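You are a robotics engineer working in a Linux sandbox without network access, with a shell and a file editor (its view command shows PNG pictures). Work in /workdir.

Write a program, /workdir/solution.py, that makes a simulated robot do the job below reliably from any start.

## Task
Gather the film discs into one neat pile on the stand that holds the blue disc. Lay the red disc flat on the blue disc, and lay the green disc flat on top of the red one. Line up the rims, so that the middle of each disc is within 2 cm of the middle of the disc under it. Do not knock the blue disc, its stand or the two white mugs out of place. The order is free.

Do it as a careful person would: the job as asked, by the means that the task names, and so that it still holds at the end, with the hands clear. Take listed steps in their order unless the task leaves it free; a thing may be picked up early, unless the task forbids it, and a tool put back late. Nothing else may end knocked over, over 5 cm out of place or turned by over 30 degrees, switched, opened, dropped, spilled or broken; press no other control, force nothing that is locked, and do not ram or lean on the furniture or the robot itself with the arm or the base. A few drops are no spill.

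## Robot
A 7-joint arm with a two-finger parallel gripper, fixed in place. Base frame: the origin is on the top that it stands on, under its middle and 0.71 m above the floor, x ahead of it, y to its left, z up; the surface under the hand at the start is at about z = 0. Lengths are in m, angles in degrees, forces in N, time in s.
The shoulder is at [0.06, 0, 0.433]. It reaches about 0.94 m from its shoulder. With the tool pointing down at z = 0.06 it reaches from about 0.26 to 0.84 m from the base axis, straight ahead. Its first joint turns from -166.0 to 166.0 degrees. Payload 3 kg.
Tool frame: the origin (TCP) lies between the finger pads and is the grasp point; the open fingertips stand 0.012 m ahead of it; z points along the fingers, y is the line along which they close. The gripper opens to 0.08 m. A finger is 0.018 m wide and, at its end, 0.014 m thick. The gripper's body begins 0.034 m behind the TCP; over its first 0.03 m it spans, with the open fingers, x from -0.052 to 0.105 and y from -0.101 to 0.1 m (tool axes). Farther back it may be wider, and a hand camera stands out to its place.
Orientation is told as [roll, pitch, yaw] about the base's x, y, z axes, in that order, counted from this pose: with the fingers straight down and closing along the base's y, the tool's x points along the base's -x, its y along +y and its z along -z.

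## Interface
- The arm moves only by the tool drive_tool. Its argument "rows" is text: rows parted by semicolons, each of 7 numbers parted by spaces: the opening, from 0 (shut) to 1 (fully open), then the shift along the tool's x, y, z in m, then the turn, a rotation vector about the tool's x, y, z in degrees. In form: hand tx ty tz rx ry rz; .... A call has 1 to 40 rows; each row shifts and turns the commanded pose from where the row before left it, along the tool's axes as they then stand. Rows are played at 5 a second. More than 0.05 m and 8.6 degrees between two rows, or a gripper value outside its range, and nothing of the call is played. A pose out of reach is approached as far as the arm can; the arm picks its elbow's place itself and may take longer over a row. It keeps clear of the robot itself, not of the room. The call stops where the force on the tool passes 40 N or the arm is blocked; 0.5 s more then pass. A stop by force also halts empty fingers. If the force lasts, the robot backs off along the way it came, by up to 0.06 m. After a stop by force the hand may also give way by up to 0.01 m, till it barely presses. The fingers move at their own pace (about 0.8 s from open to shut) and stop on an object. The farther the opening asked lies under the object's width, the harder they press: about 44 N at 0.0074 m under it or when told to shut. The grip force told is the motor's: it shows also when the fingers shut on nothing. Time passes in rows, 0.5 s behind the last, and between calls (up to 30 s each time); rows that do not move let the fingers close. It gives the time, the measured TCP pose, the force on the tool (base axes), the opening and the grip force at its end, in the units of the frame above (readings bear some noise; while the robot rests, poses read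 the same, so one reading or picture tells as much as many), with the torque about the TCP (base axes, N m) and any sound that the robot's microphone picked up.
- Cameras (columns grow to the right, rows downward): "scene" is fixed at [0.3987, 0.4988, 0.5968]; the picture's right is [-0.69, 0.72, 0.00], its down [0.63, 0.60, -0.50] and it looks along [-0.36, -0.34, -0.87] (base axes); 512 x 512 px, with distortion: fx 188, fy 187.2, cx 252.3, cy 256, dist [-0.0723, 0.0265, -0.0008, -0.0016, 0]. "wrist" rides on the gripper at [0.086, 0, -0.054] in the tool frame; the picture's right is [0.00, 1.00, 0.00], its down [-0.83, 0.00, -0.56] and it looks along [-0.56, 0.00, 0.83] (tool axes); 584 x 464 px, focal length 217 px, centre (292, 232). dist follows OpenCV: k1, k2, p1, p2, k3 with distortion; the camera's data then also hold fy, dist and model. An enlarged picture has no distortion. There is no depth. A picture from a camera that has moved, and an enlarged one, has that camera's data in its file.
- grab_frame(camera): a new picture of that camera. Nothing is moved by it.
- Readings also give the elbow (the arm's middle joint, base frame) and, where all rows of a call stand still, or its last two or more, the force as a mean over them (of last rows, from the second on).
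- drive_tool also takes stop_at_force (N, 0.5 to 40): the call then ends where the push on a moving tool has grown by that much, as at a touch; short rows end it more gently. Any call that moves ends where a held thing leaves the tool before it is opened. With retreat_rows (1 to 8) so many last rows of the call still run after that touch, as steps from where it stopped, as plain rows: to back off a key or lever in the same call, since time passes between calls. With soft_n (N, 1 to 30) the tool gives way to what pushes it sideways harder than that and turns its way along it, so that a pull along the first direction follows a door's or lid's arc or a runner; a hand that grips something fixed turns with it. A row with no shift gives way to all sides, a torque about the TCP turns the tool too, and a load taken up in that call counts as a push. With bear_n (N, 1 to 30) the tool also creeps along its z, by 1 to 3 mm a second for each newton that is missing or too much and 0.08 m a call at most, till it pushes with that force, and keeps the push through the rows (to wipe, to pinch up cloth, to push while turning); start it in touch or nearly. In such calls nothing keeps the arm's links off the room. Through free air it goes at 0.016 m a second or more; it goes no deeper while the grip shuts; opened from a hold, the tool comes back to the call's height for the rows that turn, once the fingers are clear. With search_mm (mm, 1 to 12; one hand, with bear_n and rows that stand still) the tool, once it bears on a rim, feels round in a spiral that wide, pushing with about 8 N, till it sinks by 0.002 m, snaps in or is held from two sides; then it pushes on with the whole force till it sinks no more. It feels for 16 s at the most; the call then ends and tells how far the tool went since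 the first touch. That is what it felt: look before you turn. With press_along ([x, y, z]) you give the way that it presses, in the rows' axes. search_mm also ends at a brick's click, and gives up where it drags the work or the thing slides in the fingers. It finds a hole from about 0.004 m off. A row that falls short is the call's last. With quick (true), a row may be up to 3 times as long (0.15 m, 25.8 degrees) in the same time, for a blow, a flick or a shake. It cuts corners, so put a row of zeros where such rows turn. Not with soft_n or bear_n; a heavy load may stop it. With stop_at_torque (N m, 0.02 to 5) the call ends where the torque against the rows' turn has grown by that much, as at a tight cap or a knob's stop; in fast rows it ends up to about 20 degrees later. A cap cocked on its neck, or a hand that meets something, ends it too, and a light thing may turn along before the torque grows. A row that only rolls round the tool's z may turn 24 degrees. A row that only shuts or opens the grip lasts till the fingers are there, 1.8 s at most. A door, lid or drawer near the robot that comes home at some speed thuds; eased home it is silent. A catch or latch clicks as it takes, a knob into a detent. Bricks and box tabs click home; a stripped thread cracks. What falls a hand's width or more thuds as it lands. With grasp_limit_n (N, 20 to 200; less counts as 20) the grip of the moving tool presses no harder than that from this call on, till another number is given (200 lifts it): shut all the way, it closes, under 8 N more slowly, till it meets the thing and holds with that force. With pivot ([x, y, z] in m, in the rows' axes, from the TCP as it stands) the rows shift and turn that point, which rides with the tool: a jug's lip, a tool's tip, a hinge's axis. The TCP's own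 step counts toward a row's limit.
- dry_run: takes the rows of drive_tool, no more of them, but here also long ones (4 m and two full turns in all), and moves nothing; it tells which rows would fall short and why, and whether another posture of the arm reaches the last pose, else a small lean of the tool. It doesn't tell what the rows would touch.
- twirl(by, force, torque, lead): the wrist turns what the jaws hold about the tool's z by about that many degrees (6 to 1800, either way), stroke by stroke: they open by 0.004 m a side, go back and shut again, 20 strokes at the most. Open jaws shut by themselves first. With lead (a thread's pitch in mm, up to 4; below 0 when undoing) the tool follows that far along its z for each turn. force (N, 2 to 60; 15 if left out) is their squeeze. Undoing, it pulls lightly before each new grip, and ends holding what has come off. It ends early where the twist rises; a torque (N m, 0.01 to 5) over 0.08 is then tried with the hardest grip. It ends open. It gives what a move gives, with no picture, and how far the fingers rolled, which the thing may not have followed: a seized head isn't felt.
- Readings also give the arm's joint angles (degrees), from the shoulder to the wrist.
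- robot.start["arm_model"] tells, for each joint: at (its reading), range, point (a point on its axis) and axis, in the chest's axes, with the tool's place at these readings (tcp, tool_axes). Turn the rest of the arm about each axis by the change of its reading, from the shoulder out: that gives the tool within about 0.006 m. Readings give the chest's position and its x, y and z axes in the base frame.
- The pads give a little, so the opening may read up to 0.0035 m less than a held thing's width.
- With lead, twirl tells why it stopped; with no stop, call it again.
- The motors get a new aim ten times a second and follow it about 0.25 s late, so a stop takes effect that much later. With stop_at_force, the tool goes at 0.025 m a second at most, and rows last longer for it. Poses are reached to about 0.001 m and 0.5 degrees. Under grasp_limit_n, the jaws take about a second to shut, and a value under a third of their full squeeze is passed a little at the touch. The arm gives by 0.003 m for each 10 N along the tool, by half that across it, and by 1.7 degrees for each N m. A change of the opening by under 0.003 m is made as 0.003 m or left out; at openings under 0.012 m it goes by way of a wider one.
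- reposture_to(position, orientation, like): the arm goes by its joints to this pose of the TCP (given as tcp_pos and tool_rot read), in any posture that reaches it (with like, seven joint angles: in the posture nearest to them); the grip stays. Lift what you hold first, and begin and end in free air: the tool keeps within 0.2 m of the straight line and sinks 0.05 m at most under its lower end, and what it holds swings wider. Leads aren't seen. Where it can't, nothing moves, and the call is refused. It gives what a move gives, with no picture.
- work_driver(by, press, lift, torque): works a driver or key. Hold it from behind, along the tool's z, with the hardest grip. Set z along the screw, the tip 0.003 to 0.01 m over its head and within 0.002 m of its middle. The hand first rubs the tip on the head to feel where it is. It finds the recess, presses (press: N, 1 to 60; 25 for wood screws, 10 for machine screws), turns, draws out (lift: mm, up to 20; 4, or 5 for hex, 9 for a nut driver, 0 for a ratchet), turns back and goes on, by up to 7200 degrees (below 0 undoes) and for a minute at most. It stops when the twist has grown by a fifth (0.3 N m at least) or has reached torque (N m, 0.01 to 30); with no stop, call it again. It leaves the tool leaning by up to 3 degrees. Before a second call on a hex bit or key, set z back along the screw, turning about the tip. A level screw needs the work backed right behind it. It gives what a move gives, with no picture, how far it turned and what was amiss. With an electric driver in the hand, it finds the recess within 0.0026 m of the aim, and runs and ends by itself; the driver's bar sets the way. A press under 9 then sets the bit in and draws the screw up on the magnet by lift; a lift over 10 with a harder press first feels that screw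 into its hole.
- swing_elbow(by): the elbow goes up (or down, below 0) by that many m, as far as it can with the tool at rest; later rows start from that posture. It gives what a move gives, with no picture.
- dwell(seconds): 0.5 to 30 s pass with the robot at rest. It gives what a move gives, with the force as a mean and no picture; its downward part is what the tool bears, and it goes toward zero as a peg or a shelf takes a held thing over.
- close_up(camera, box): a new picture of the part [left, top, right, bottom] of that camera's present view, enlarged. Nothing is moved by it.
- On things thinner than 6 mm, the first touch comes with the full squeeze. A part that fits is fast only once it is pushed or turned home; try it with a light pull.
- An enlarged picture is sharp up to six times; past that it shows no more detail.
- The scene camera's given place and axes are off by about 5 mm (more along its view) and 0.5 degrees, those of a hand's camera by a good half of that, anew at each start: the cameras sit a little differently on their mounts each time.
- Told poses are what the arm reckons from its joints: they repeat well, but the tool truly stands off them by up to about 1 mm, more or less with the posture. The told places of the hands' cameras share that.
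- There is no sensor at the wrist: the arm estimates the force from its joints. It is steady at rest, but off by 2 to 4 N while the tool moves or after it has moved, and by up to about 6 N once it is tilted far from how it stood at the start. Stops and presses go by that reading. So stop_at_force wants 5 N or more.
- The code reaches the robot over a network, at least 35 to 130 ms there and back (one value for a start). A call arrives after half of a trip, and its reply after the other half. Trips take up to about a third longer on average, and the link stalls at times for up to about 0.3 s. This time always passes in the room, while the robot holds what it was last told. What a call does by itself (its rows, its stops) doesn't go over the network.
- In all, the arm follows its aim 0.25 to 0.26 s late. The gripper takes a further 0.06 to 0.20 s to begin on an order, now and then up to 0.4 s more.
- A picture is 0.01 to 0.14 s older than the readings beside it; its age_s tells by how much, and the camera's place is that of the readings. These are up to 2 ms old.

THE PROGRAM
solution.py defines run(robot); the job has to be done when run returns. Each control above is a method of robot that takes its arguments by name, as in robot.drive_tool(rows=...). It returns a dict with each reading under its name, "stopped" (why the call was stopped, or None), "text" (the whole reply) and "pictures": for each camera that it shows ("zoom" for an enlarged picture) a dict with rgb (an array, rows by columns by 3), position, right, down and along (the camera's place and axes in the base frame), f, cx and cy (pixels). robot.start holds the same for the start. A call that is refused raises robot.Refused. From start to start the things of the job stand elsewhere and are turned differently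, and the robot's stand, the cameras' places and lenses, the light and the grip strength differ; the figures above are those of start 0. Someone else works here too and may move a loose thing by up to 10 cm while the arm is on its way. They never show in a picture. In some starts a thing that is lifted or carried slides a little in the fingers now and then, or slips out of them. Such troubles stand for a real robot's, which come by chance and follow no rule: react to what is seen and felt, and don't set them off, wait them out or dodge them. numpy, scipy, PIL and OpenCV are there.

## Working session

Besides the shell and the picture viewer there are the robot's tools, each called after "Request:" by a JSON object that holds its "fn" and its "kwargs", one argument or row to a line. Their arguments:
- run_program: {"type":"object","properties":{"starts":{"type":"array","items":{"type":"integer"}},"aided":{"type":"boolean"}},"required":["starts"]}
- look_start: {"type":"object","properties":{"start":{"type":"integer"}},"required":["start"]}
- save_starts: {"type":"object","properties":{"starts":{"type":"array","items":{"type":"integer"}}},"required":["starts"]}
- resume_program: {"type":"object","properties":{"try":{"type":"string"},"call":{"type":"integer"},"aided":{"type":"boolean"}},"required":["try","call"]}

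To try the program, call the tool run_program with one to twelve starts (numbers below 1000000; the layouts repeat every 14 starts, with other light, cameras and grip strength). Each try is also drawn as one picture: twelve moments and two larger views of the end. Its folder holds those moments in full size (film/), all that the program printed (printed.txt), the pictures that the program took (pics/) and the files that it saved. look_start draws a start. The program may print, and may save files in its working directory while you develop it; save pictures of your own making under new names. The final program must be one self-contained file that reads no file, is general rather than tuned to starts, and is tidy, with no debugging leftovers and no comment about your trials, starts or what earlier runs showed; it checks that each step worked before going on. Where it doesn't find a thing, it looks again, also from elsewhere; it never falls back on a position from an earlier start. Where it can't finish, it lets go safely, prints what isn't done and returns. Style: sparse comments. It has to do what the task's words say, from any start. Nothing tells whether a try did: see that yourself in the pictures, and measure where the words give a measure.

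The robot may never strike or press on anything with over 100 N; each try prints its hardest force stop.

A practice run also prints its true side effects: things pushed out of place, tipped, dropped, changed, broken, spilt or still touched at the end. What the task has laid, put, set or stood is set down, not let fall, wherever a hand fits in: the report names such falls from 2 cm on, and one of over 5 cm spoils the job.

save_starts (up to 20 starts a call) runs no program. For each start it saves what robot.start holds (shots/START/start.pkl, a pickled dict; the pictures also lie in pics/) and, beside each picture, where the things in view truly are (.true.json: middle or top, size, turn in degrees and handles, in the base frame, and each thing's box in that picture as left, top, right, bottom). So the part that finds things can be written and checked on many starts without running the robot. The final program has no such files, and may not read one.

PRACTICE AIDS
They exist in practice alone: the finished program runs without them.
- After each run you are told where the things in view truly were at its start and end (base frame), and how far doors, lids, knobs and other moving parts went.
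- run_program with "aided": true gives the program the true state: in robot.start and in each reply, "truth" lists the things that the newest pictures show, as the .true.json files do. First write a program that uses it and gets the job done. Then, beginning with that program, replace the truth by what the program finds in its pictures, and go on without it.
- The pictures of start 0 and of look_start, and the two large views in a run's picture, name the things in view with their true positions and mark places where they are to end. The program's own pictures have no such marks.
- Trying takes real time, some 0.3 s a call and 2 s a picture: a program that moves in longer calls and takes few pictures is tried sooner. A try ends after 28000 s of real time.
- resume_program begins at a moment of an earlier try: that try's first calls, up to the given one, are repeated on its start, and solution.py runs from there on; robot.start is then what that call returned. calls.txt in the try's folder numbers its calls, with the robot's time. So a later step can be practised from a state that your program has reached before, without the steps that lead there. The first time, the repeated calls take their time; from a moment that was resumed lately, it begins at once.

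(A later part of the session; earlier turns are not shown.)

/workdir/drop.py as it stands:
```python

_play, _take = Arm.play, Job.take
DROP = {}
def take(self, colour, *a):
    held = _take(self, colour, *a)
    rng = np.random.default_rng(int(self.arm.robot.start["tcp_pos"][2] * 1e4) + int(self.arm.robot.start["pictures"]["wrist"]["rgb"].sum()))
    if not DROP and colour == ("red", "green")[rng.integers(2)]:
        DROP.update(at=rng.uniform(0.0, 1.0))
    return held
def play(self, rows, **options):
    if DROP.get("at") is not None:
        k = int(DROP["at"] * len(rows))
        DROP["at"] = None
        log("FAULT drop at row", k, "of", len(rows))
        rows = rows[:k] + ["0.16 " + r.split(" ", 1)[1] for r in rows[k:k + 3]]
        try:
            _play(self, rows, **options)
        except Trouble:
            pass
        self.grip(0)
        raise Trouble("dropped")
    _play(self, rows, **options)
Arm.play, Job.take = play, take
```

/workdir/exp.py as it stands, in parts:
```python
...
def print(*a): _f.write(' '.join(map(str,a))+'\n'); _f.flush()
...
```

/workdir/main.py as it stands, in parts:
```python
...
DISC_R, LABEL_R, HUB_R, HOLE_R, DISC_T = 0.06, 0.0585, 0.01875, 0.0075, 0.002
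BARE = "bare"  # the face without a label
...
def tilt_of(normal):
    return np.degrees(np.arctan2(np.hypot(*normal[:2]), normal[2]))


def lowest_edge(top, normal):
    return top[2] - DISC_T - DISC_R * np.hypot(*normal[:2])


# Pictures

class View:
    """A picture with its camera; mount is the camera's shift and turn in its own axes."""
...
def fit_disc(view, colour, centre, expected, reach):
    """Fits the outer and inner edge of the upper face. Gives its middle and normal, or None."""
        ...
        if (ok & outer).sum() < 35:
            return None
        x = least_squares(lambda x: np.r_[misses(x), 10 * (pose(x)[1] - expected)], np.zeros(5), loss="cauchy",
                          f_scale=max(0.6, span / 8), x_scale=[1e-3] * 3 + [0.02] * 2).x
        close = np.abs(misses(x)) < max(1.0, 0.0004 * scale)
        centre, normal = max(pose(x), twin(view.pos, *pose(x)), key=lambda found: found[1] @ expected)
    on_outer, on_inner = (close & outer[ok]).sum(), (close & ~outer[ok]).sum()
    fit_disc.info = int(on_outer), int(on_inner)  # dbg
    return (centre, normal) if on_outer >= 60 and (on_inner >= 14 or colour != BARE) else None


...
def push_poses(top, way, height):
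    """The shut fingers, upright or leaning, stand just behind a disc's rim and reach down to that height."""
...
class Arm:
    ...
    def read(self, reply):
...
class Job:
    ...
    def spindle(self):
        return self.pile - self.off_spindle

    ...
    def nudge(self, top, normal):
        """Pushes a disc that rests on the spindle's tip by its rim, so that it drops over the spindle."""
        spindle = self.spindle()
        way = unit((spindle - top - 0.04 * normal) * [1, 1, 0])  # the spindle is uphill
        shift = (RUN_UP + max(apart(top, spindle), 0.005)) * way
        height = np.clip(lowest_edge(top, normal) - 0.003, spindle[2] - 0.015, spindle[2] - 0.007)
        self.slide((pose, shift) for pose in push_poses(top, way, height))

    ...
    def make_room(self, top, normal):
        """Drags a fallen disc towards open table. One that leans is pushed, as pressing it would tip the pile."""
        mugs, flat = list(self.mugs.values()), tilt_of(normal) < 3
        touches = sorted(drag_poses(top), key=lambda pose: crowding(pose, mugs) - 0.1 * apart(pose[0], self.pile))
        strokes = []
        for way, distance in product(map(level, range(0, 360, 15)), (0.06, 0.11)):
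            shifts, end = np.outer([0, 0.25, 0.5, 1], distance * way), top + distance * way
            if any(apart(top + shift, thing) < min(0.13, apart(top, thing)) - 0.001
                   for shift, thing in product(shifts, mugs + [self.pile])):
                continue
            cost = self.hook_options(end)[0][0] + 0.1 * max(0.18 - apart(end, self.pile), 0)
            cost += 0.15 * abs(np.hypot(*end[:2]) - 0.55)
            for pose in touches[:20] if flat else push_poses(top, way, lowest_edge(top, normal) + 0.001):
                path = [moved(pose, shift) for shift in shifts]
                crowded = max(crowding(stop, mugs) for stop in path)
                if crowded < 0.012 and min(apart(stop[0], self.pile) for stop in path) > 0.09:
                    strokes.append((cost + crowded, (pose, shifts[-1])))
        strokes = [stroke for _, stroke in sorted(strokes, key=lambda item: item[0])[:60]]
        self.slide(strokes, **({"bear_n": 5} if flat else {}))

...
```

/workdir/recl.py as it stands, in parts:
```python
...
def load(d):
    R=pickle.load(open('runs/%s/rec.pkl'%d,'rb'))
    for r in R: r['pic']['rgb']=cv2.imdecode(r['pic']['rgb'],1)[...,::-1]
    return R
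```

```bash
cd /workdir; python - <<'E'
s=open('/workdir/main.py').read()
old='''            for pose in touches[:20] if flat else push_poses(top, way, lowest_edge(top, normal) + 0.001):
'''
new='''            rim_height = top[2] + DISC_R * way @ normal
            for pose in touches[:20] if flat else push_poses(top, way, 0.001 + 0.25 * rim_height):
'''
assert old in s
s=s.replace(old,new)
old='''def lowest_edge(top, normal):
    return top[2] - DISC_T - DISC_R * np.hypot(*normal[:2])


'''
assert old in s
s=s.replace(old,"")
old='''        height = np.clip(lowest_edge(top, normal) - 0.003, spindle[2] - 0.015, spindle[2] - 0.007)
'''
new='''        lowest_edge = top[2] - DISC_T - DISC_R * np.hypot(*normal[:2])
        height = np.clip(lowest_edge - 0.003, spindle[2] - 0.015, spindle[2] - 0.007)
'''
assert old in s
s=s.replace(old,new)
open('/workdir/main.py','w').write(s)
E
cat main.py drop.py > solution.py; python -m py_compile solution.py && echo ok
```

```text
ok
```

Request:
{"fn": "run_program", "kwargs": {
  "starts": [6,8,1,3,4,5],
  "aided": true
}}

```text
start 6: the program ran to its end; ended at 108 s after 116 calls; force stops 0; side effects: disc doesn't lie flat; picture: runs/055_start6/film.png
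truly, at the start (base frame, m): film disc middle [0.269, 0.579, 0.096], turned -45.0 degrees; film disc middle [0.509, 0.552, 0.023], turned -45.0 degrees; film disc middle [0.587, 0.262, 0.096], turned -45.0 degrees; mug middle [0.282, 0.592, 0.048], turned 45.0 degrees
truly, at the end (base frame, m): film disc middle [0.509, 0.554, 0.024], turned -60.0 degrees; film disc middle [0.509, 0.552, 0.023], turned -49.0 degrees; film disc middle [0.423, 0.498, 0.015], turned -14.0 degrees; mug middle [0.282, 0.592, 0.048], turned 45.0 degrees; first disc stand middle [0.509, 0.552, 0.017], turned -45.0 degrees; mug middle [0.599, 0.275, 0.048], turned 45.0 degrees
Not done: the green disc on the red one (the disc has fallen where the hand can't get at it).

start 8: the program ran to its end; ended at 89 s after 127 calls; force stops 0; side effects: disc tipped; disc was dropped, not set down; disc doesn't lie flat; film disc was let fall 16 cm into its place; picture: runs/055_start8/film.png
truly, at the start (base frame, m): film disc middle [0.246, 0.603, 0.096], turned -45.0 degrees; film disc middle [0.474, 0.587, 0.023], turned -45.0 degrees; film disc middle [0.551, 0.297, 0.096], turned -45.0 degrees; mug middle [0.564, 0.31, 0.048], turned 45.0 degrees
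truly, at the end (base frame, m): film disc middle [0.472, 0.588, 0.024], turned -42.0 degrees; film disc middle [0.474, 0.587, 0.023], turned -45.0 degrees; film disc middle [0.556, 0.626, 0.017], turned -143.0 degrees
Not done: the green disc on the red one (the green disc was not found).

start 1: the program ran to its end; ended at 41 s after 75 calls; force stops 0; side effects: disc tipped; disc was dropped, not set down; film disc was let fall 6 cm into its place; picture: runs/055_start1/film.png
truly, at the start (base frame, m): film disc middle [0.038, 0.74, 0.096], turned -45.0 degrees; film disc middle [0.438, 0.552, 0.023], turned -45.0 degrees; film disc middle [0.516, 0.262, 0.096], turned -45.0 degrees; first disc stand middle [0.438, 0.552, 0.017], turned -45.0 degrees; mug middle [0.529, 0.274, 0.048], turned 45.0 degrees; mug middle [0.051, 0.752, 0.048], turned 45.0 degrees
truly, at the end (base frame, m): film disc middle [0.248, 0.609, 0.001], turned -155.0 degrees; film disc middle [0.438, 0.552, 0.023], turned -45.0 degrees; film disc middle [0.516, 0.262, 0.096], turned -45.0 degrees; first disc stand middle [0.438, 0.552, 0.017], turned -45.0 degrees; mug middle [0.051, 0.752, 0.048], turned 45.0 degrees
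Not done: the red disc on the blue one and the green disc on the red one (the red disc could not be measured).

start 3: the program ran to its end; ended at 195 s after 190 calls; force stops 0; side effects: none; picture: runs/055_start3/film.png
truly, at the start (base frame, m): film disc middle [0.206, 0.643, 0.096], turned -45.0 degrees; film disc middle [0.438, 0.622, 0.023], turned -45.0 degrees; film disc middle [0.516, 0.332, 0.096], turned -45.0 degrees; mug middle [0.529, 0.345, 0.048], turned 45.0 degrees; first disc stand middle [0.438, 0.622, 0.017], turned -45.0 degrees; mug middle [0.218, 0.655, 0.048], turned 45.0 degrees
truly, at the end (base frame, m): film disc middle [0.439, 0.623, 0.024], turned -46.0 degrees; film disc middle [0.439, 0.623, 0.023], turned -45.0 degrees; film disc middle [0.439, 0.623, 0.026], turned 65.0 degrees; first disc stand middle [0.438, 0.622, 0.017], turned -45.0 degrees; mug middle [0.218, 0.655, 0.048], turned 45.0 degrees; mug middle [0.53, 0.347, 0.048], turned 44.0 degrees
The red and the green disc lie flat on the blue one.

start 4: the program ran to its end; ended at 169 s after 181 calls; force stops 0; side effects: none; picture: runs/055_start4/film.png
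truly, at the start (base frame, m): film disc middle [0.175, 0.6, 0.096], turned -45.0 degrees; film disc middle [0.544, 0.587, 0.023], turned -45.0 degrees; film disc middle [0.622, 0.297, 0.096], turned -45.0 degrees; mug middle [0.635, 0.31, 0.048], turned 45.0 degrees
truly, at the end (base frame, m): film disc middle [0.545, 0.587, 0.024], turned 49.0 degrees; film disc middle [0.544, 0.587, 0.023], turned -45.0 degrees; film disc middle [0.546, 0.587, 0.026], turned -2.0 degrees; first disc stand middle [0.544, 0.587, 0.017], turned -45.0 degrees; mug middle [0.635, 0.31, 0.048], turned 45.0 degrees; mug middle [0.188, 0.612, 0.048], turned 45.0 degrees
The red and the green disc lie flat on the blue one.

start 5: the program ran to its end; ended at 196 s after 191 calls; force stops 0; side effects: none; picture: runs/055_start5/film.png
truly, at the start (base frame, m): film disc middle [0.061, 0.485, 0.096], turned -45.0 degrees; film disc middle [0.474, 0.516, 0.023], turned -45.0 degrees; film disc middle [0.551, 0.226, 0.096], turned -45.0 degrees; mug middle [0.073, 0.498, 0.048], turned 45.0 degrees
truly, at the end (base frame, m): film disc middle [0.473, 0.519, 0.024], turned -55.0 degrees; film disc middle [0.474, 0.517, 0.023], turned -45.0 degrees; film disc middle [0.473, 0.519, 0.026], turned -131.0 degrees; first disc stand middle [0.473, 0.517, 0.017], turned -45.0 degrees; mug middle [0.564, 0.239, 0.048], turned 45.0 degrees; mug middle [0.073, 0.498, 0.048], turned 45.0 degrees
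The red and the green disc lie flat on the blue one.
```

```bash
cd /workdir; for s in 1 8 6; do echo "== $s"; awk '/FAULT/{p=1} p' runs/055_start$s/log.txt | cut -c1-170 | head -24; done; ls runs/055_start1/pics | tail -12
```

```text
== 1
FAULT drop at row 8 of 11
!! clock: 20.3 | tcp_pos: [0.3921, 0.542, 0.2132] | tool_rot: [-60.9, -0.2, 100.4] | force: [-1.0, -0.1, 2.0] | torque: [-0.09, 0.19, -0.03] | grip_width: 0.013 | grasp_f
TROUBLE dropped
   joints [46.9, 24.9, 13.7, 110.1, -7.7, 45.9, -40.1]
   not seen red wrist
   not seen red wrist
   saw bare wrist [247.7 608.6   1.6] tilt 0.4 (98, 24) mount [ 1.3 -1.2  1.5] ('err', array([-0.3, -0.4, -0.4]), 180)
   not seen bare wrist
   not seen red wrist
   not seen bare wrist
   not seen red scene
   saw bare scene [245.8 617.4  12.4] tilt 0.2 (120, 22) mount [0. 0. 0.] ('err', array([-2.2,  8.4, 10.4]), 180)
   not seen bare wrist
   not seen red wrist
   not seen bare wrist
   not seen red scene
   saw bare scene [245.7 617.4  12.2] tilt 0.2 (120, 27) mount [0. 0. 0.] ('err', array([-2.3,  8.4, 10.2]), 180)
   not seen bare wrist
   not seen red wrist
   not seen bare wrist
   not seen red scene
   saw bare scene [245.7 617.4  12.2] tilt 0.3 (120, 26) mount [0. 0. 0.] ('err', array([-2.3,  8.4, 10.2]), 180)
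   joints [55.7, 23.9, 18.5, 112.5, -10.2, 45.2, -38.3]
== 8
FAULT drop at row 4 of 7
TROUBLE dropped
   joints [34.0, 32.9, 26.3, 100.4, -18.1, 50.8, -33.8]
   not seen green wrist
   not seen green wrist
   not seen bare wrist
   not seen green scene
   not seen bare scene
   not seen green wrist
   not seen bare wrist
   not seen green wrist
   not seen bare wrist
   not seen green wrist
   not seen bare wrist
   not seen green wrist
   not seen bare wrist
   not seen green wrist
   not seen bare wrist
   not seen green wrist
   not seen bare wrist
   not seen green wrist
   not seen bare wrist
   joints [-13.3, -5.2, -20.9, 152.0, -3.7, 32.9, -42.4]
== 6
FAULT drop at row 6 of 7
!! clock: 58.9 | tcp_pos: [0.4687, 0.5309, 0.2116] | tool_rot: [-61.0, -0.1, 115.8] | force: [0.8, 1.6, -1.4] | torque: [-0.28, -0.15, 0.18] | grip_width: 0.0126 | grasp_
TROUBLE dropped
   joints [41.3, 29.4, 13.2, 102.8, -8.7, 48.7, -39.6]
   saw green wrist [469.2 475.6  18.4] tilt 17.4 (120, 27) mount [-0.7 -0.8  5.6] ('err', array([ 0.2, -0.4, -0.6]), 18)
   saw green wrist [468.6 475.4  19.4] tilt 17.6 (120, 40) mount [-0.7 -0.8  5.6] ('err', array([-0.4, -0.6,  0.4]), 18)
inspect green height -8.9 tilt 17.6 apart 86.2 green 69.3
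   nudge {} [536.4 434.1  19.6] lean 24 [-52.  30.   0.]
   joints [33.0, 24.7, 14.6, 110.6, -8.6, 45.7, -39.2]
   saw green wrist [423.  497.6  15.8] tilt 13.5 (104, 20) mount [-0.7 -0.8  5.6] ('err', array([ 0. , -0.4, -0.2]), 14)
   saw green wrist [422.8 497.6  15.7] tilt 14.1 (120, 27) mount [-0.7 -0.8  5.6] ('err', array([-0.2, -0.4, -0.3]), 14)
inspect green height -12.6 tilt 14.1 apart 101.7 green 92.3
TROUBLE the disc has fallen where the hand can't get at it
   joints [37.8, 19.2, 16.5, 119.4, -8.0, 42.3, -39.5]
   saw green wrist [422.8 497.6  15.7] tilt 13.9 (120, 29) mount [-0.7 -0.8  5.6] ('err', array([-0.2, -0.4, -0.3]), 14)
inspect green height -12.6 tilt 13.9 apart 101.6 green 96.7
TROUBLE the disc has fallen where the hand can't get at it
   joints [36.9, 19.6, 17.5, 119.0, -8.5, 42.5, -39.9]
   saw green wrist [423.  497.4  16. ] tilt 14.0 (120, 29) mount [-0.7 -0.8  5.6] ('err', array([-0. , -0.6, -0. ]), 14)
inspect green height -12.4 tilt 14.0 apart 101.6 green 101.0
TROUBLE the disc has fallen where the hand can't get at it
   joints [36.1, 19.4, 18.2, 119.2, -8.8, 42.5, -39.5]
   saw green wrist [423.1 497.3  16. ] tilt 14.0 (120, 31) mount [-0.7 -0.8  5.6] ('err', array([ 0.1, -0.7, -0. ]), 14)
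inspect green height -12.4 tilt 14.0 apart 101.6 green 105.5
074_zoom.json
074_zoom.png
075_zoom.json
075_zoom.png
076_zoom.json
076_zoom.png
077_scene.json
077_scene.png
078_scene.json
078_scene.png
079_zoom.json
079_zoom.png
```

```bash
cd /workdir; ls runs/055_start1/pics/*.png | tail -28 | xargs -n1 basename | tr '\n' ' '; python - <<'E'
from PIL import Image
import glob
fs=sorted(glob.glob('/workdir/runs/055_start1/pics/*.png'))
sel=[f for f in fs if 'wrist' in f or 'zoom' in f][-14:-2]
W=Image.new('RGB',(1280,3*256))
for i,f in enumerate(sel):
    W.paste(Image.open(f).convert('RGB').resize((320,256)),((i%4)*320,(i//4)*256))
W.save('/workdir/tmp.png'); print([f.split('/')[-1] for f in sel])
E
```

```text
050_zoom.png 051_zoom.png 052_scene.png 053_scene.png 054_zoom.png 056_wrist.png 057_zoom.png 058_zoom.png 059_zoom.png 060_wrist.png 061_wrist.png 062_zoom.png 063_zoom.png 064_scene.png 065_scene.png 066_zoom.png 068_wrist.png 069_zoom.png 070_zoom.png 071_zoom.png 072_wrist.png 073_wrist.png 074_zoom.png 075_zoom.png 076_zoom.png 077_scene.png 078_scene.png 079_zoom.png ['061_wrist.png', '062_zoom.png', '063_zoom.png', '066_zoom.png', '068_wrist.png', '069_zoom.png', '070_zoom.png', '071_zoom.png', '072_wrist.png', '073_wrist.png', '074_zoom.png', '075_zoom.png']
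```

View /workdir/tmp.png

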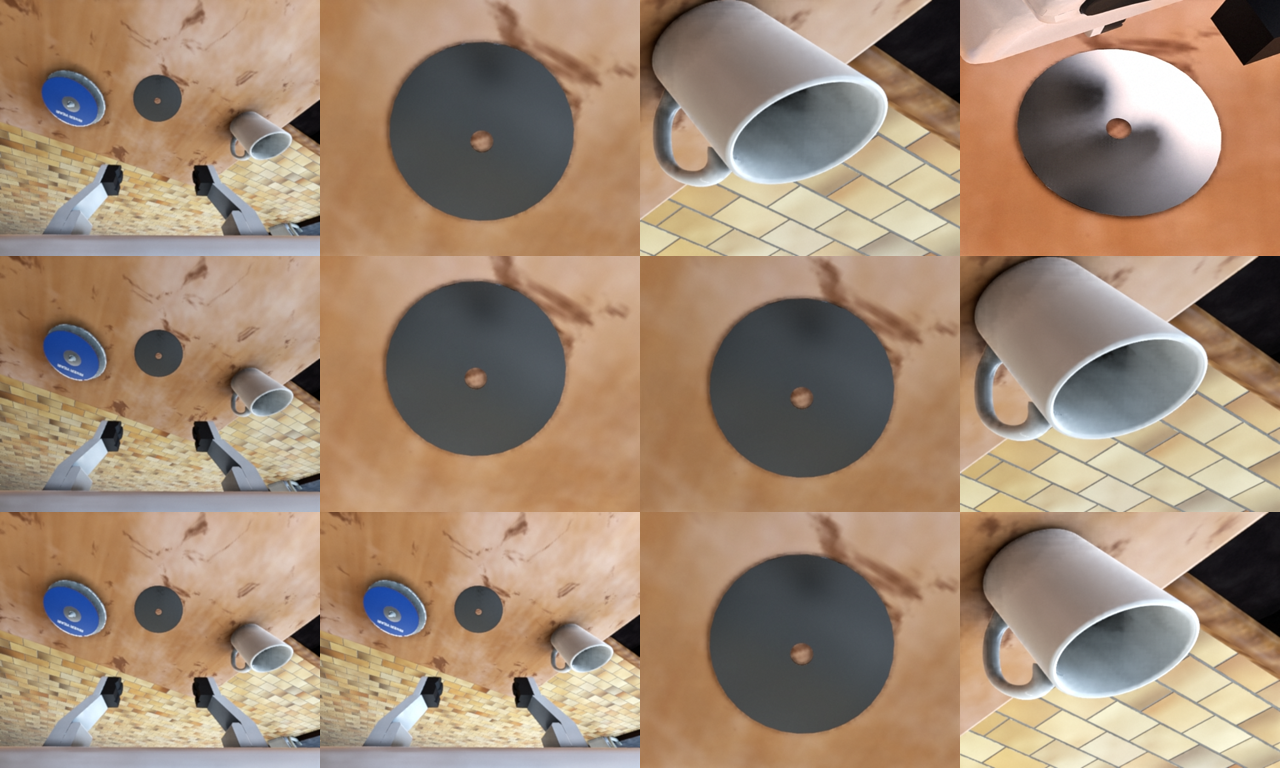

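```bash
cd /workdir; cat recl.py | head -30; cat t_bare.py | head -50
```

```text
import pickle,cv2,numpy as np
def load(d):
    R=pickle.load(open('runs/%s/rec.pkl'%d,'rb'))
    for r in R: r['pic']['rgb']=cv2.imdecode(r['pic']['rgb'],1)[...,::-1]
    return R
import main as M, numpy as np, json, glob, time, sys
from PIL import Image
fs=[sorted(glob.glob('runs/029_start%d/pics/*_%s.png'%(s,c)))[-1] for c in ('wrist','scene') for s in [0,1,2,3,4,5,6,7,8,9,11]]+sorted(glob.glob('runs/013_start40/pics/*_wrist.png'))[-9:]
for f in fs:
    p=json.load(open(f[:-3]+'json')); p['rgb']=np.array(Image.open(f).convert('RGB'))
    v=M.View(p,np.zeros(6)); t0=time.time()
    R=M.rough_discs(v,M.BARE)
    print(f[5:],'%.2f'%(time.time()-t0),*[(str(c*1000),(lambda f: f and '%s %.1f %s'%(f[0]*1000,M.tilt_of(f[1]),M.fit_disc.info))(M.fit_disc(v,M.BARE,c,M.UP,0.012))) for c in R])
```

```bash
cd /workdir; cat > t_b2.py <<'E'
import main as M, numpy as np, recl, sys, glob, os
for d in sys.argv[1:]:
    R=recl.load(d)
    for i,r in enumerate(R):
        if r.get('colour')=='bare':
            v=M.View(r['pic'],r['mount']); M.fit_disc.info=None
            f=M.fit_disc(v,'bare',r['seed'],r['normal'],0.008)
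            print(d,i,r['camera'],r['seed']*1000,'was',r['fit'] is not None,'now',f and (f[0]*1000, round(M.tilt_of(f[1]),1)),M.fit_disc.info)
E
python t_b2.py 055_start1 055_start8 | cut -c1-150 | head -40
```

```text
055_start1 9 wrist [250.  608.3  -1.6] was True now (array([247.7, 608.6,   1.6]), np.float64(0.5)) (98, 24)
055_start1 10 wrist [247.7 608.6   1.6] was False now None (120, 10)
055_start1 11 wrist [247.8 609.4  -2.3] was False now None (120, 11)
055_start1 12 wrist [-13.6 816.   35.8] was False now None (45, 1)
055_start1 13 wrist [688.4 808.2 164.6] was False now None (18, 8)
055_start1 14 wrist [247.8 609.3  -2. ] was False now None (120, 10)
055_start1 15 wrist [ -9.3 811.6  39.3] was False now None (43, 3)
055_start1 16 scene [239.3 616.8  -4.3] was True now (array([245.7, 617.4,  12.3]), np.float64(0.2)) (120, 22)
055_start1 17 wrist [245.8 617.4  12.4] was False now None (120, 11)
055_start1 18 wrist [247.8 609.4  -2. ] was False now None (119, 10)
055_start1 19 wrist [744.9 846.1 149.2] was False now None (9, 9)
055_start1 20 wrist [247.9 609.3  -2.1] was False now None (120, 12)
055_start1 21 wrist [-15.5 816.4  33.5] was False now None (45, 4)
055_start1 22 scene [239.  616.8  -4.9] was True now (array([245.7, 617.4,  12.3]), np.float64(0.2)) (120, 27)
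055_start1 23 wrist [245.7 617.4  12.2] was False now None (119, 11)
055_start1 24 wrist [247.8 609.2  -2. ] was False now None (118, 9)
055_start1 25 wrist [-14.4 814.6  34.6] was False now None (46, 3)
055_start1 26 wrist [247.9 609.3  -2.1] was False now None (118, 8)
055_start1 27 wrist [ -1.9 791.   49.2] was False now None (45, 5)
055_start1 28 wrist [-55.7 930.4  62.4] was False now None (17, 5)
055_start1 29 scene [239.  616.8  -5.1] was True now (array([245.7, 617.4,  12.2]), np.float64(0.3)) (120, 25)
055_start8 23 wrist [601.3 324.9 -14.9] was False now None (75, 4)
055_start8 24 wrist [510.2 520.5  82.8] was False now None (14, 10)
055_start8 25 wrist [244.2 750.1 -50.1] was False now None (69, 4)
055_start8 26 wrist [679.  302.9 -38.2] was False now None (34, 9)
055_start8 27 wrist [343.6 710.8 -56.5] was False now None (73, 4)
055_start8 28 wrist [445.1 573.4  23.6] was False now None (47, 0)
055_start8 29 wrist [333.5 615.  -50.1] was False now None (62, 3)
055_start8 30 wrist [420.8 586.   53.2] was False now None (54, 6)
055_start8 31 wrist [184.7 676.7 -51.5] was False now None (86, 2)
055_start8 32 wrist [629.7 231.7 -46.1] was False now None (64, 3)
055_start8 33 wrist [547.2 364.1 -52.7] was False now None (79, 2)
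055_start8 34 wrist [663.6 400.2 -57.2] was False now None (68, 3)
055_start8 35 wrist [521.3 598.4  28.9] was False now None (24, 9)
```

```bash
cd /workdir; python - <<'E'
s=open('/workdir/main.py').read()
old='''    return (centre, normal) if on_outer >= 60 and (on_inner >= 14 or colour != BARE) else None
'''
new='''    could_be_mug = colour == BARE and on_outer + 7 * on_inner < 160
    return None if on_outer < 60 or could_be_mug else (centre, normal)
'''
assert old in s
open('/workdir/main.py','w').write(s.replace(old,new))
E
python t_b2.py 055_start1 055_start8 054_start6 054_start7 054_start8 054_start1 054_start9 054_start13 054_start10 054_start11 055_start3 055_start4 055_start5 | grep "was False now (" | cut -c1-150 | head -30
cp main.py main_v8.py; grep -v '# dbg$' main.py > solution.py; python -m py_compile solution.py && echo compiled; awk 'length>120' solution.py | wc -l; wc -l solution.py; python -m pyflakes solution.py 2>&1 | head; grep -nE "dbg|log\(|pickle|truth|open\(|FAULT|REC|probe" solution.py; tail -22 solution.py; sed -n 1,36p solution.py
```

```text
055_start1 10 wrist [247.7 608.6   1.6] was False now (array([247.8, 608.6,   2. ]), np.float64(0.3)) (120, 10)
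055_start1 11 wrist [247.8 609.4  -2.3] was False now (array([247.6, 608.6,   2. ]), np.float64(0.3)) (120, 11)
055_start1 14 wrist [247.8 609.3  -2. ] was False now (array([247.7, 608.6,   1.9]), np.float64(0.3)) (120, 10)
055_start1 17 wrist [245.8 617.4  12.4] was False now (array([247.8, 608.7,   1.9]), np.float64(0.3)) (120, 11)
055_start1 18 wrist [247.8 609.4  -2. ] was False now (array([247.9, 608.8,   1.9]), np.float64(0.2)) (119, 10)
055_start1 20 wrist [247.9 609.3  -2.1] was False now (array([247.9, 608.8,   1.9]), np.float64(0.2)) (120, 12)
055_start1 23 wrist [245.7 617.4  12.2] was False now (array([247.8, 608.6,   2. ]), np.float64(0.2)) (119, 11)
055_start1 24 wrist [247.8 609.2  -2. ] was False now (array([247.8, 608.6,   2. ]), np.float64(0.2)) (118, 9)
055_start1 26 wrist [247.9 609.3  -2.1] was False now (array([247.8, 608.5,   1.9]), np.float64(0.1)) (118, 8)
054_start1 20 wrist [324.4 607.4   2.2] was False now (array([324.2, 607.4,   2.2]), np.float64(0.1)) (113, 13)
054_start11 12 wrist [306.4 652.8  -3.3] was False now (array([306.1, 652.9,   0.4]), np.float64(0.5)) (120, 8)
054_start11 14 wrist [306.5 652.7  -3.1] was False now (array([306.1, 652.9,   0.3]), np.float64(0.6)) (120, 7)
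054_start11 17 wrist [305.5 652.1   2.7] was False now (array([306. , 652.7,   1. ]), np.float64(0.4)) (120, 10)
054_start11 20 wrist [282.1 564.6   0.2] was False now (array([282.9, 565.1,   1.3]), np.float64(0.8)) (120, 13)
054_start11 23 wrist [282.9 565.2   1.4] was False now (array([283. , 565.2,   1. ]), np.float64(0.2)) (120, 13)
compiled
0
852 solution.py
python3.13: No module named pyflakes
241:    image = np.log(cv2.GaussianBlur(view.rgb, (0, 0), 0.8) + 8)
    def survey(self):
        self.mugs = {colour: self.find(colour) for colour in ("red", "green")}
        self.find("blue")
        self.pile = self.inspect("blue")[0]


def run(robot):
    job = Job(robot)
    to_do = [("red", "blue"), ("green", "red")]
    try:
        job.survey()
        while to_do:
            job.pile_up(*to_do[0])
            to_do.pop(0)
        print("The red and the green disc lie flat on the blue one.")
    except (Trouble, robot.Refused) as trouble:
        print("Not done:", " and ".join(f"the {a} disc on the {b} one" for a, b in to_do), f"({trouble}).")
        for step in (job.let_go, job.rise):
            try:
                step()
            except (Trouble, robot.Refused) as trouble:
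                print(f"While letting go: {trouble}.")
"""Takes the red and then the green film disc off their mugs and piles them on the blue disc.

A disc is pinched by its overhanging rim. Its far edge is set on the pile, and the lower finger
then lets the near edge down, so that the hole passes over the stand's spindle. A disc that has
fallen is lifted by its hole and rim and set back on its mug.
"""
from contextlib import suppress
from itertools import product

import cv2
import numpy as np
from scipy.ndimage import map_coordinates
from scipy.optimize import least_squares
from scipy.spatial.transform import Rotation

UP = np.array([0.0, 0.0, 1.0])
TOOL_AT_REST = np.diag([-1.0, 1.0, -1.0])
DISC_R, LABEL_R, HUB_R, HOLE_R, DISC_T = 0.06, 0.0585, 0.01875, 0.0075, 0.002
BARE = "bare"  # the face without a label
FULL_OPENING, PART_OPENING = 0.08, 0.06
PICK_DIP, LAY_DIP = 8, 29  # degrees by which the fingers point below the level
GRASP_R = 0.051  # TCP to the disc's middle; any deeper and the lower finger meets the mug
LANDING = 0.053  # where the far edge is set down, from the pile's middle; beyond the rim it would slide off
FAR_EDGE = 0.058  # where it is pushed to, so that the hole meets the spindle
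RUN_UP = 0.008  # between the fingers and the rim that they are to push
PAD_CORNER = np.array([-0.009, 0.0, -0.005])
HAND_BALLS = [(0, 0.065, -0.07, 0.042), (0, -0.065, -0.07, 0.042), (0, 0, -0.07, 0.052),
              (0.08, 0, -0.07, 0.045), (0, 0, -0.15, 0.055)]  # x, y, z in the tool frame, and radius


class Trouble(Exception):
    pass


def unit(v):
    return v / np.linalg.norm(v, axis=-1, keepdims=True)
```

Request:
{"fn": "run_program", "kwargs": {
  "starts": [112,113,114,115,116,117,118,119,120,121,122,123]
}}

```text
start 112: the program ran to its end; ended at 83 s after 107 calls; force stops 0; side effects: none; picture: runs/056_start112/film.png
truly, at the start (base frame, m): film disc middle [0.039, 0.535, 0.096], turned -45.0 degrees; film disc middle [0.438, 0.552, 0.023], turned -45.0 degrees; film disc middle [0.516, 0.262, 0.096], turned -45.0 degrees; mug middle [0.052, 0.547, 0.048], turned 45.0 degrees
truly, at the end (base frame, m): film disc middle [0.439, 0.551, 0.024], turned -72.0 degrees; film disc middle [0.438, 0.552, 0.023], turned -45.0 degrees; film disc middle [0.439, 0.551, 0.026], turned -10.0 degrees; first disc stand middle [0.438, 0.552, 0.017], turned -45.0 degrees; mug middle [0.529, 0.275, 0.048], turned 45.0 degrees; mug middle [0.052, 0.547, 0.048], turned 45.0 degrees
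The red and the green disc lie flat on the blue one.

start 113: the program ran to its end; ended at 84 s after 111 calls; force stops 0; side effects: none; picture: runs/056_start113/film.png
truly, at the start (base frame, m): film disc middle [0.038, 0.74, 0.096], turned -45.0 degrees; film disc middle [0.438, 0.552, 0.023], turned -45.0 degrees; film disc middle [0.516, 0.262, 0.096], turned -45.0 degrees; mug middle [0.529, 0.275, 0.048], turned 45.0 degrees; first disc stand middle [0.438, 0.552, 0.017], turned -45.0 degrees
truly, at the end (base frame, m): film disc middle [0.44, 0.551, 0.024], turned -81.0 degrees; film disc middle [0.439, 0.553, 0.023], turned -46.0 degrees; film disc middle [0.439, 0.552, 0.026], turned -21.0 degrees; first disc stand middle [0.438, 0.552, 0.017], turned -45.0 degrees; mug middle [0.529, 0.275, 0.048], turned 45.0 degrees
The red and the green disc lie flat on the blue one.

start 114: the program ran to its end; ended at 83 s after 107 calls; force stops 0; side effects: none; picture: runs/056_start114/film.png
truly, at the start (base frame, m): film disc middle [0.06, 0.626, 0.096], turned -45.0 degrees; film disc middle [0.438, 0.622, 0.023], turned -45.0 degrees; film disc middle [0.516, 0.333, 0.096], turned -45.0 degrees; mug middle [0.073, 0.638, 0.048], turned 45.0 degrees
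truly, at the end (base frame, m): film disc middle [0.439, 0.623, 0.024], turned -67.0 degrees; film disc middle [0.438, 0.623, 0.023], turned -45.0 degrees; film disc middle [0.439, 0.624, 0.026], turned -12.0 degrees; first disc stand middle [0.438, 0.622, 0.017], turned -45.0 degrees; mug middle [0.529, 0.345, 0.048], turned 45.0 degrees; mug middle [0.073, 0.638, 0.048], turned 45.0 degrees
The red and the green disc lie flat on the blue one.

start 115: the program ran to its end; ended at 80 s after 107 calls; force stops 0; side effects: none; picture: runs/056_start115/film.png
truly, at the start (base frame, m): film disc middle [0.206, 0.643, 0.096], turned -45.0 degrees; film disc middle [0.438, 0.622, 0.023], turned -45.0 degrees; film disc middle [0.516, 0.333, 0.096], turned -45.0 degrees; mug middle [0.218, 0.656, 0.048], turned 45.0 degrees
truly, at the end (base frame, m): film disc middle [0.438, 0.623, 0.024], turned -45.0 degrees; film disc middle [0.439, 0.622, 0.023], turned -44.0 degrees; film disc middle [0.438, 0.622, 0.026], turned -2.0 degrees; first disc stand middle [0.438, 0.622, 0.017], turned -45.0 degrees; mug middle [0.218, 0.656, 0.048], turned 45.0 degrees; mug middle [0.529, 0.345, 0.048], turned 45.0 degrees
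The red and the green disc lie flat on the blue one.

start 116: the program ran to its end; ended at 81 s after 107 calls; force stops 0; side effects: none; picture: runs/056_start116/film.png
truly, at the start (base frame, m): film disc middle [0.175, 0.6, 0.096], turned -45.0 degrees; film disc middle [0.544, 0.587, 0.023], turned -45.0 degrees; film disc middle [0.622, 0.297, 0.096], turned -45.0 degrees; mug middle [0.188, 0.612, 0.048], turned 45.0 degrees
truly, at the end (base frame, m): film disc middle [0.544, 0.587, 0.023], turned -45.0 degrees; film disc middle [0.546, 0.587, 0.026], turned -3.0 degrees; first disc stand middle [0.544, 0.587, 0.017], turned -45.0 degrees; mug middle [0.635, 0.31, 0.048], turned 45.0 degrees; mug middle [0.188, 0.612, 0.048], turned 45.0 degrees
The red and the green disc lie flat on the blue one.

start 117: the program ran to its end; ended at 80 s after 108 calls; force stops 0; side effects: none; picture: runs/056_start117/film.png
truly, at the start (base frame, m): film disc middle [0.061, 0.485, 0.096], turned -45.0 degrees; film disc middle [0.474, 0.516, 0.023], turned -45.0 degrees; film disc middle [0.552, 0.226, 0.096], turned -45.0 degrees; mug middle [0.564, 0.239, 0.048], turned 45.0 degrees; first disc stand middle [0.474, 0.516, 0.017], turned -45.0 degrees
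truly, at the end (base frame, m): film disc middle [0.475, 0.515, 0.024], turned -73.0 degrees; film disc middle [0.474, 0.516, 0.023], turned -45.0 degrees; film disc middle [0.475, 0.516, 0.026], turned -10.0 degrees; first disc stand middle [0.474, 0.516, 0.017], turned -45.0 degrees; mug middle [0.564, 0.239, 0.048], turned 45.0 degrees; mug middle [0.073, 0.498, 0.048], turned 45.0 degrees
The red and the green disc lie flat on the blue one.

start 118: the program ran to its end; ended at 86 s after 107 calls; force stops 0; side effects: none; picture: runs/056_start118/film.png
truly, at the start (base frame, m): film disc middle [0.269, 0.579, 0.096], turned -45.0 degrees; film disc middle [0.509, 0.552, 0.023], turned -45.0 degrees; film disc middle [0.587, 0.262, 0.096], turned -45.0 degrees; mug middle [0.282, 0.592, 0.048], turned 45.0 degrees; first disc stand middle [0.509, 0.552, 0.017], turned -45.0 degrees; mug middle [0.6, 0.274, 0.048], turned 45.0 degrees
truly, at the end (base frame, m): film disc middle [0.511, 0.552, 0.024], turned -43.0 degrees; film disc middle [0.51, 0.552, 0.023], turned -45.0 degrees; film disc middle [0.511, 0.551, 0.026], turned 1.0 degrees; first disc stand middle [0.509, 0.552, 0.017], turned -45.0 degrees; mug middle [0.282, 0.592, 0.048], turned 45.0 degrees; mug middle [0.6, 0.274, 0.048], turned 45.0 degrees
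The red and the green disc lie flat on the blue one.

start 119: the program ran to its end; ended at 85 s after 107 calls; force stops 0; side effects: none; picture: runs/056_start119/film.png
truly, at the start (base frame, m): film disc middle [0.224, 0.79, 0.096], turned -45.0 degrees; film disc middle [0.473, 0.658, 0.023], turned -45.0 degrees; film disc middle [0.551, 0.368, 0.096], turned -45.0 degrees; mug middle [0.236, 0.803, 0.048], turned 45.0 degrees; first disc stand middle [0.473, 0.658, 0.017], turned -45.0 degrees; mug middle [0.564, 0.381, 0.048], turned 45.0 degrees
truly, at the end (base frame, m): film disc middle [0.474, 0.658, 0.024], turned -67.0 degrees; film disc middle [0.474, 0.658, 0.023], turned -45.0 degrees; film disc middle [0.474, 0.658, 0.026], turned -24.0 degrees; first disc stand middle [0.473, 0.658, 0.017], turned -45.0 degrees; mug middle [0.564, 0.381, 0.048], turned 45.0 degrees; mug middle [0.236, 0.803, 0.048], turned 45.0 degrees
The red and the green disc lie flat on the blue one.

start 120: the program ran to its end; ended at 82 s after 107 calls; force stops 0; side effects: none; picture: runs/056_start120/film.png
truly, at the start (base frame, m): film disc middle [0.246, 0.603, 0.096], turned -45.0 degrees; film disc middle [0.474, 0.587, 0.023], turned -45.0 degrees; film disc middle [0.551, 0.297, 0.096], turned -45.0 degrees; mug middle [0.258, 0.615, 0.048], turned 45.0 degrees
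truly, at the end (base frame, m): film disc middle [0.474, 0.587, 0.024], turned -45.0 degrees; film disc middle [0.474, 0.587, 0.023], turned -45.0 degrees; film disc middle [0.473, 0.586, 0.026], turned -2.0 degrees; first disc stand middle [0.473, 0.587, 0.017], turned -45.0 degrees; mug middle [0.258, 0.615, 0.048], turned 45.0 degrees; mug middle [0.564, 0.31, 0.048], turned 45.0 degrees
The red and the green disc lie flat on the blue one.

start 121: the program ran to its end; ended at 91 s after 108 calls; force stops 0; side effects: none; picture: runs/056_start121/film.png
truly, at the start (base frame, m): film disc middle [0.059, 0.79, 0.096], turned -45.0 degrees; film disc middle [0.474, 0.587, 0.023], turned -45.0 degrees; film disc middle [0.552, 0.297, 0.096], turned -45.0 degrees; mug middle [0.564, 0.31, 0.048], turned 45.0 degrees; first disc stand middle [0.474, 0.587, 0.017], turned -45.0 degrees
truly, at the end (base frame, m): film disc middle [0.472, 0.586, 0.024], turned -80.0 degrees; film disc middle [0.475, 0.587, 0.023], turned -44.0 degrees; film disc middle [0.474, 0.586, 0.026], turned -22.0 degrees; first disc stand middle [0.474, 0.587, 0.017], turned -45.0 degrees; mug middle [0.564, 0.31, 0.048], turned 45.0 degrees
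The red and the green disc lie flat on the blue one.

start 122: the program ran to its end; ended at 85 s after 108 calls; force stops 0; side effects: none; picture: runs/056_start122/film.png
truly, at the start (base frame, m): film disc middle [0.037, 0.812, 0.096], turned -45.0 degrees; film disc middle [0.474, 0.587, 0.023], turned -45.0 degrees; film disc middle [0.552, 0.297, 0.096], turned -45.0 degrees; mug middle [0.564, 0.31, 0.048], turned 45.0 degrees; first disc stand middle [0.474, 0.587, 0.017], turned -45.0 degrees
truly, at the end (base frame, m): film disc middle [0.474, 0.586, 0.024], turned -81.0 degrees; film disc middle [0.474, 0.587, 0.023], turned -45.0 degrees; film disc middle [0.475, 0.586, 0.026], turned -22.0 degrees; first disc stand middle [0.474, 0.587, 0.017], turned -45.0 degrees; mug middle [0.564, 0.31, 0.048], turned 45.0 degrees
The red and the green disc lie flat on the blue one.

start 123: the program ran to its end; ended at 79 s after 108 calls; force stops 0; side effects: none; picture: runs/056_start123/film.png
truly, at the start (base frame, m): film disc middle [0.155, 0.65, 0.096], turned -45.0 degrees; film disc middle [0.474, 0.587, 0.023], turned -45.0 degrees; film disc middle [0.552, 0.297, 0.096], turned -45.0 degrees; mug middle [0.564, 0.31, 0.048], turned 45.0 degrees
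truly, at the end (base frame, m): film disc middle [0.473, 0.588, 0.024], turned -64.0 degrees; film disc middle [0.474, 0.587, 0.023], turned -45.0 degrees; film disc middle [0.475, 0.587, 0.026], turned -10.0 degrees; first disc stand middle [0.474, 0.587, 0.017], turned -45.0 degrees; mug middle [0.564, 0.31, 0.048], turned 45.0 degrees; mug middle [0.168, 0.662, 0.048], turned 45.0 degrees
The red and the green disc lie flat on the blue one.
```

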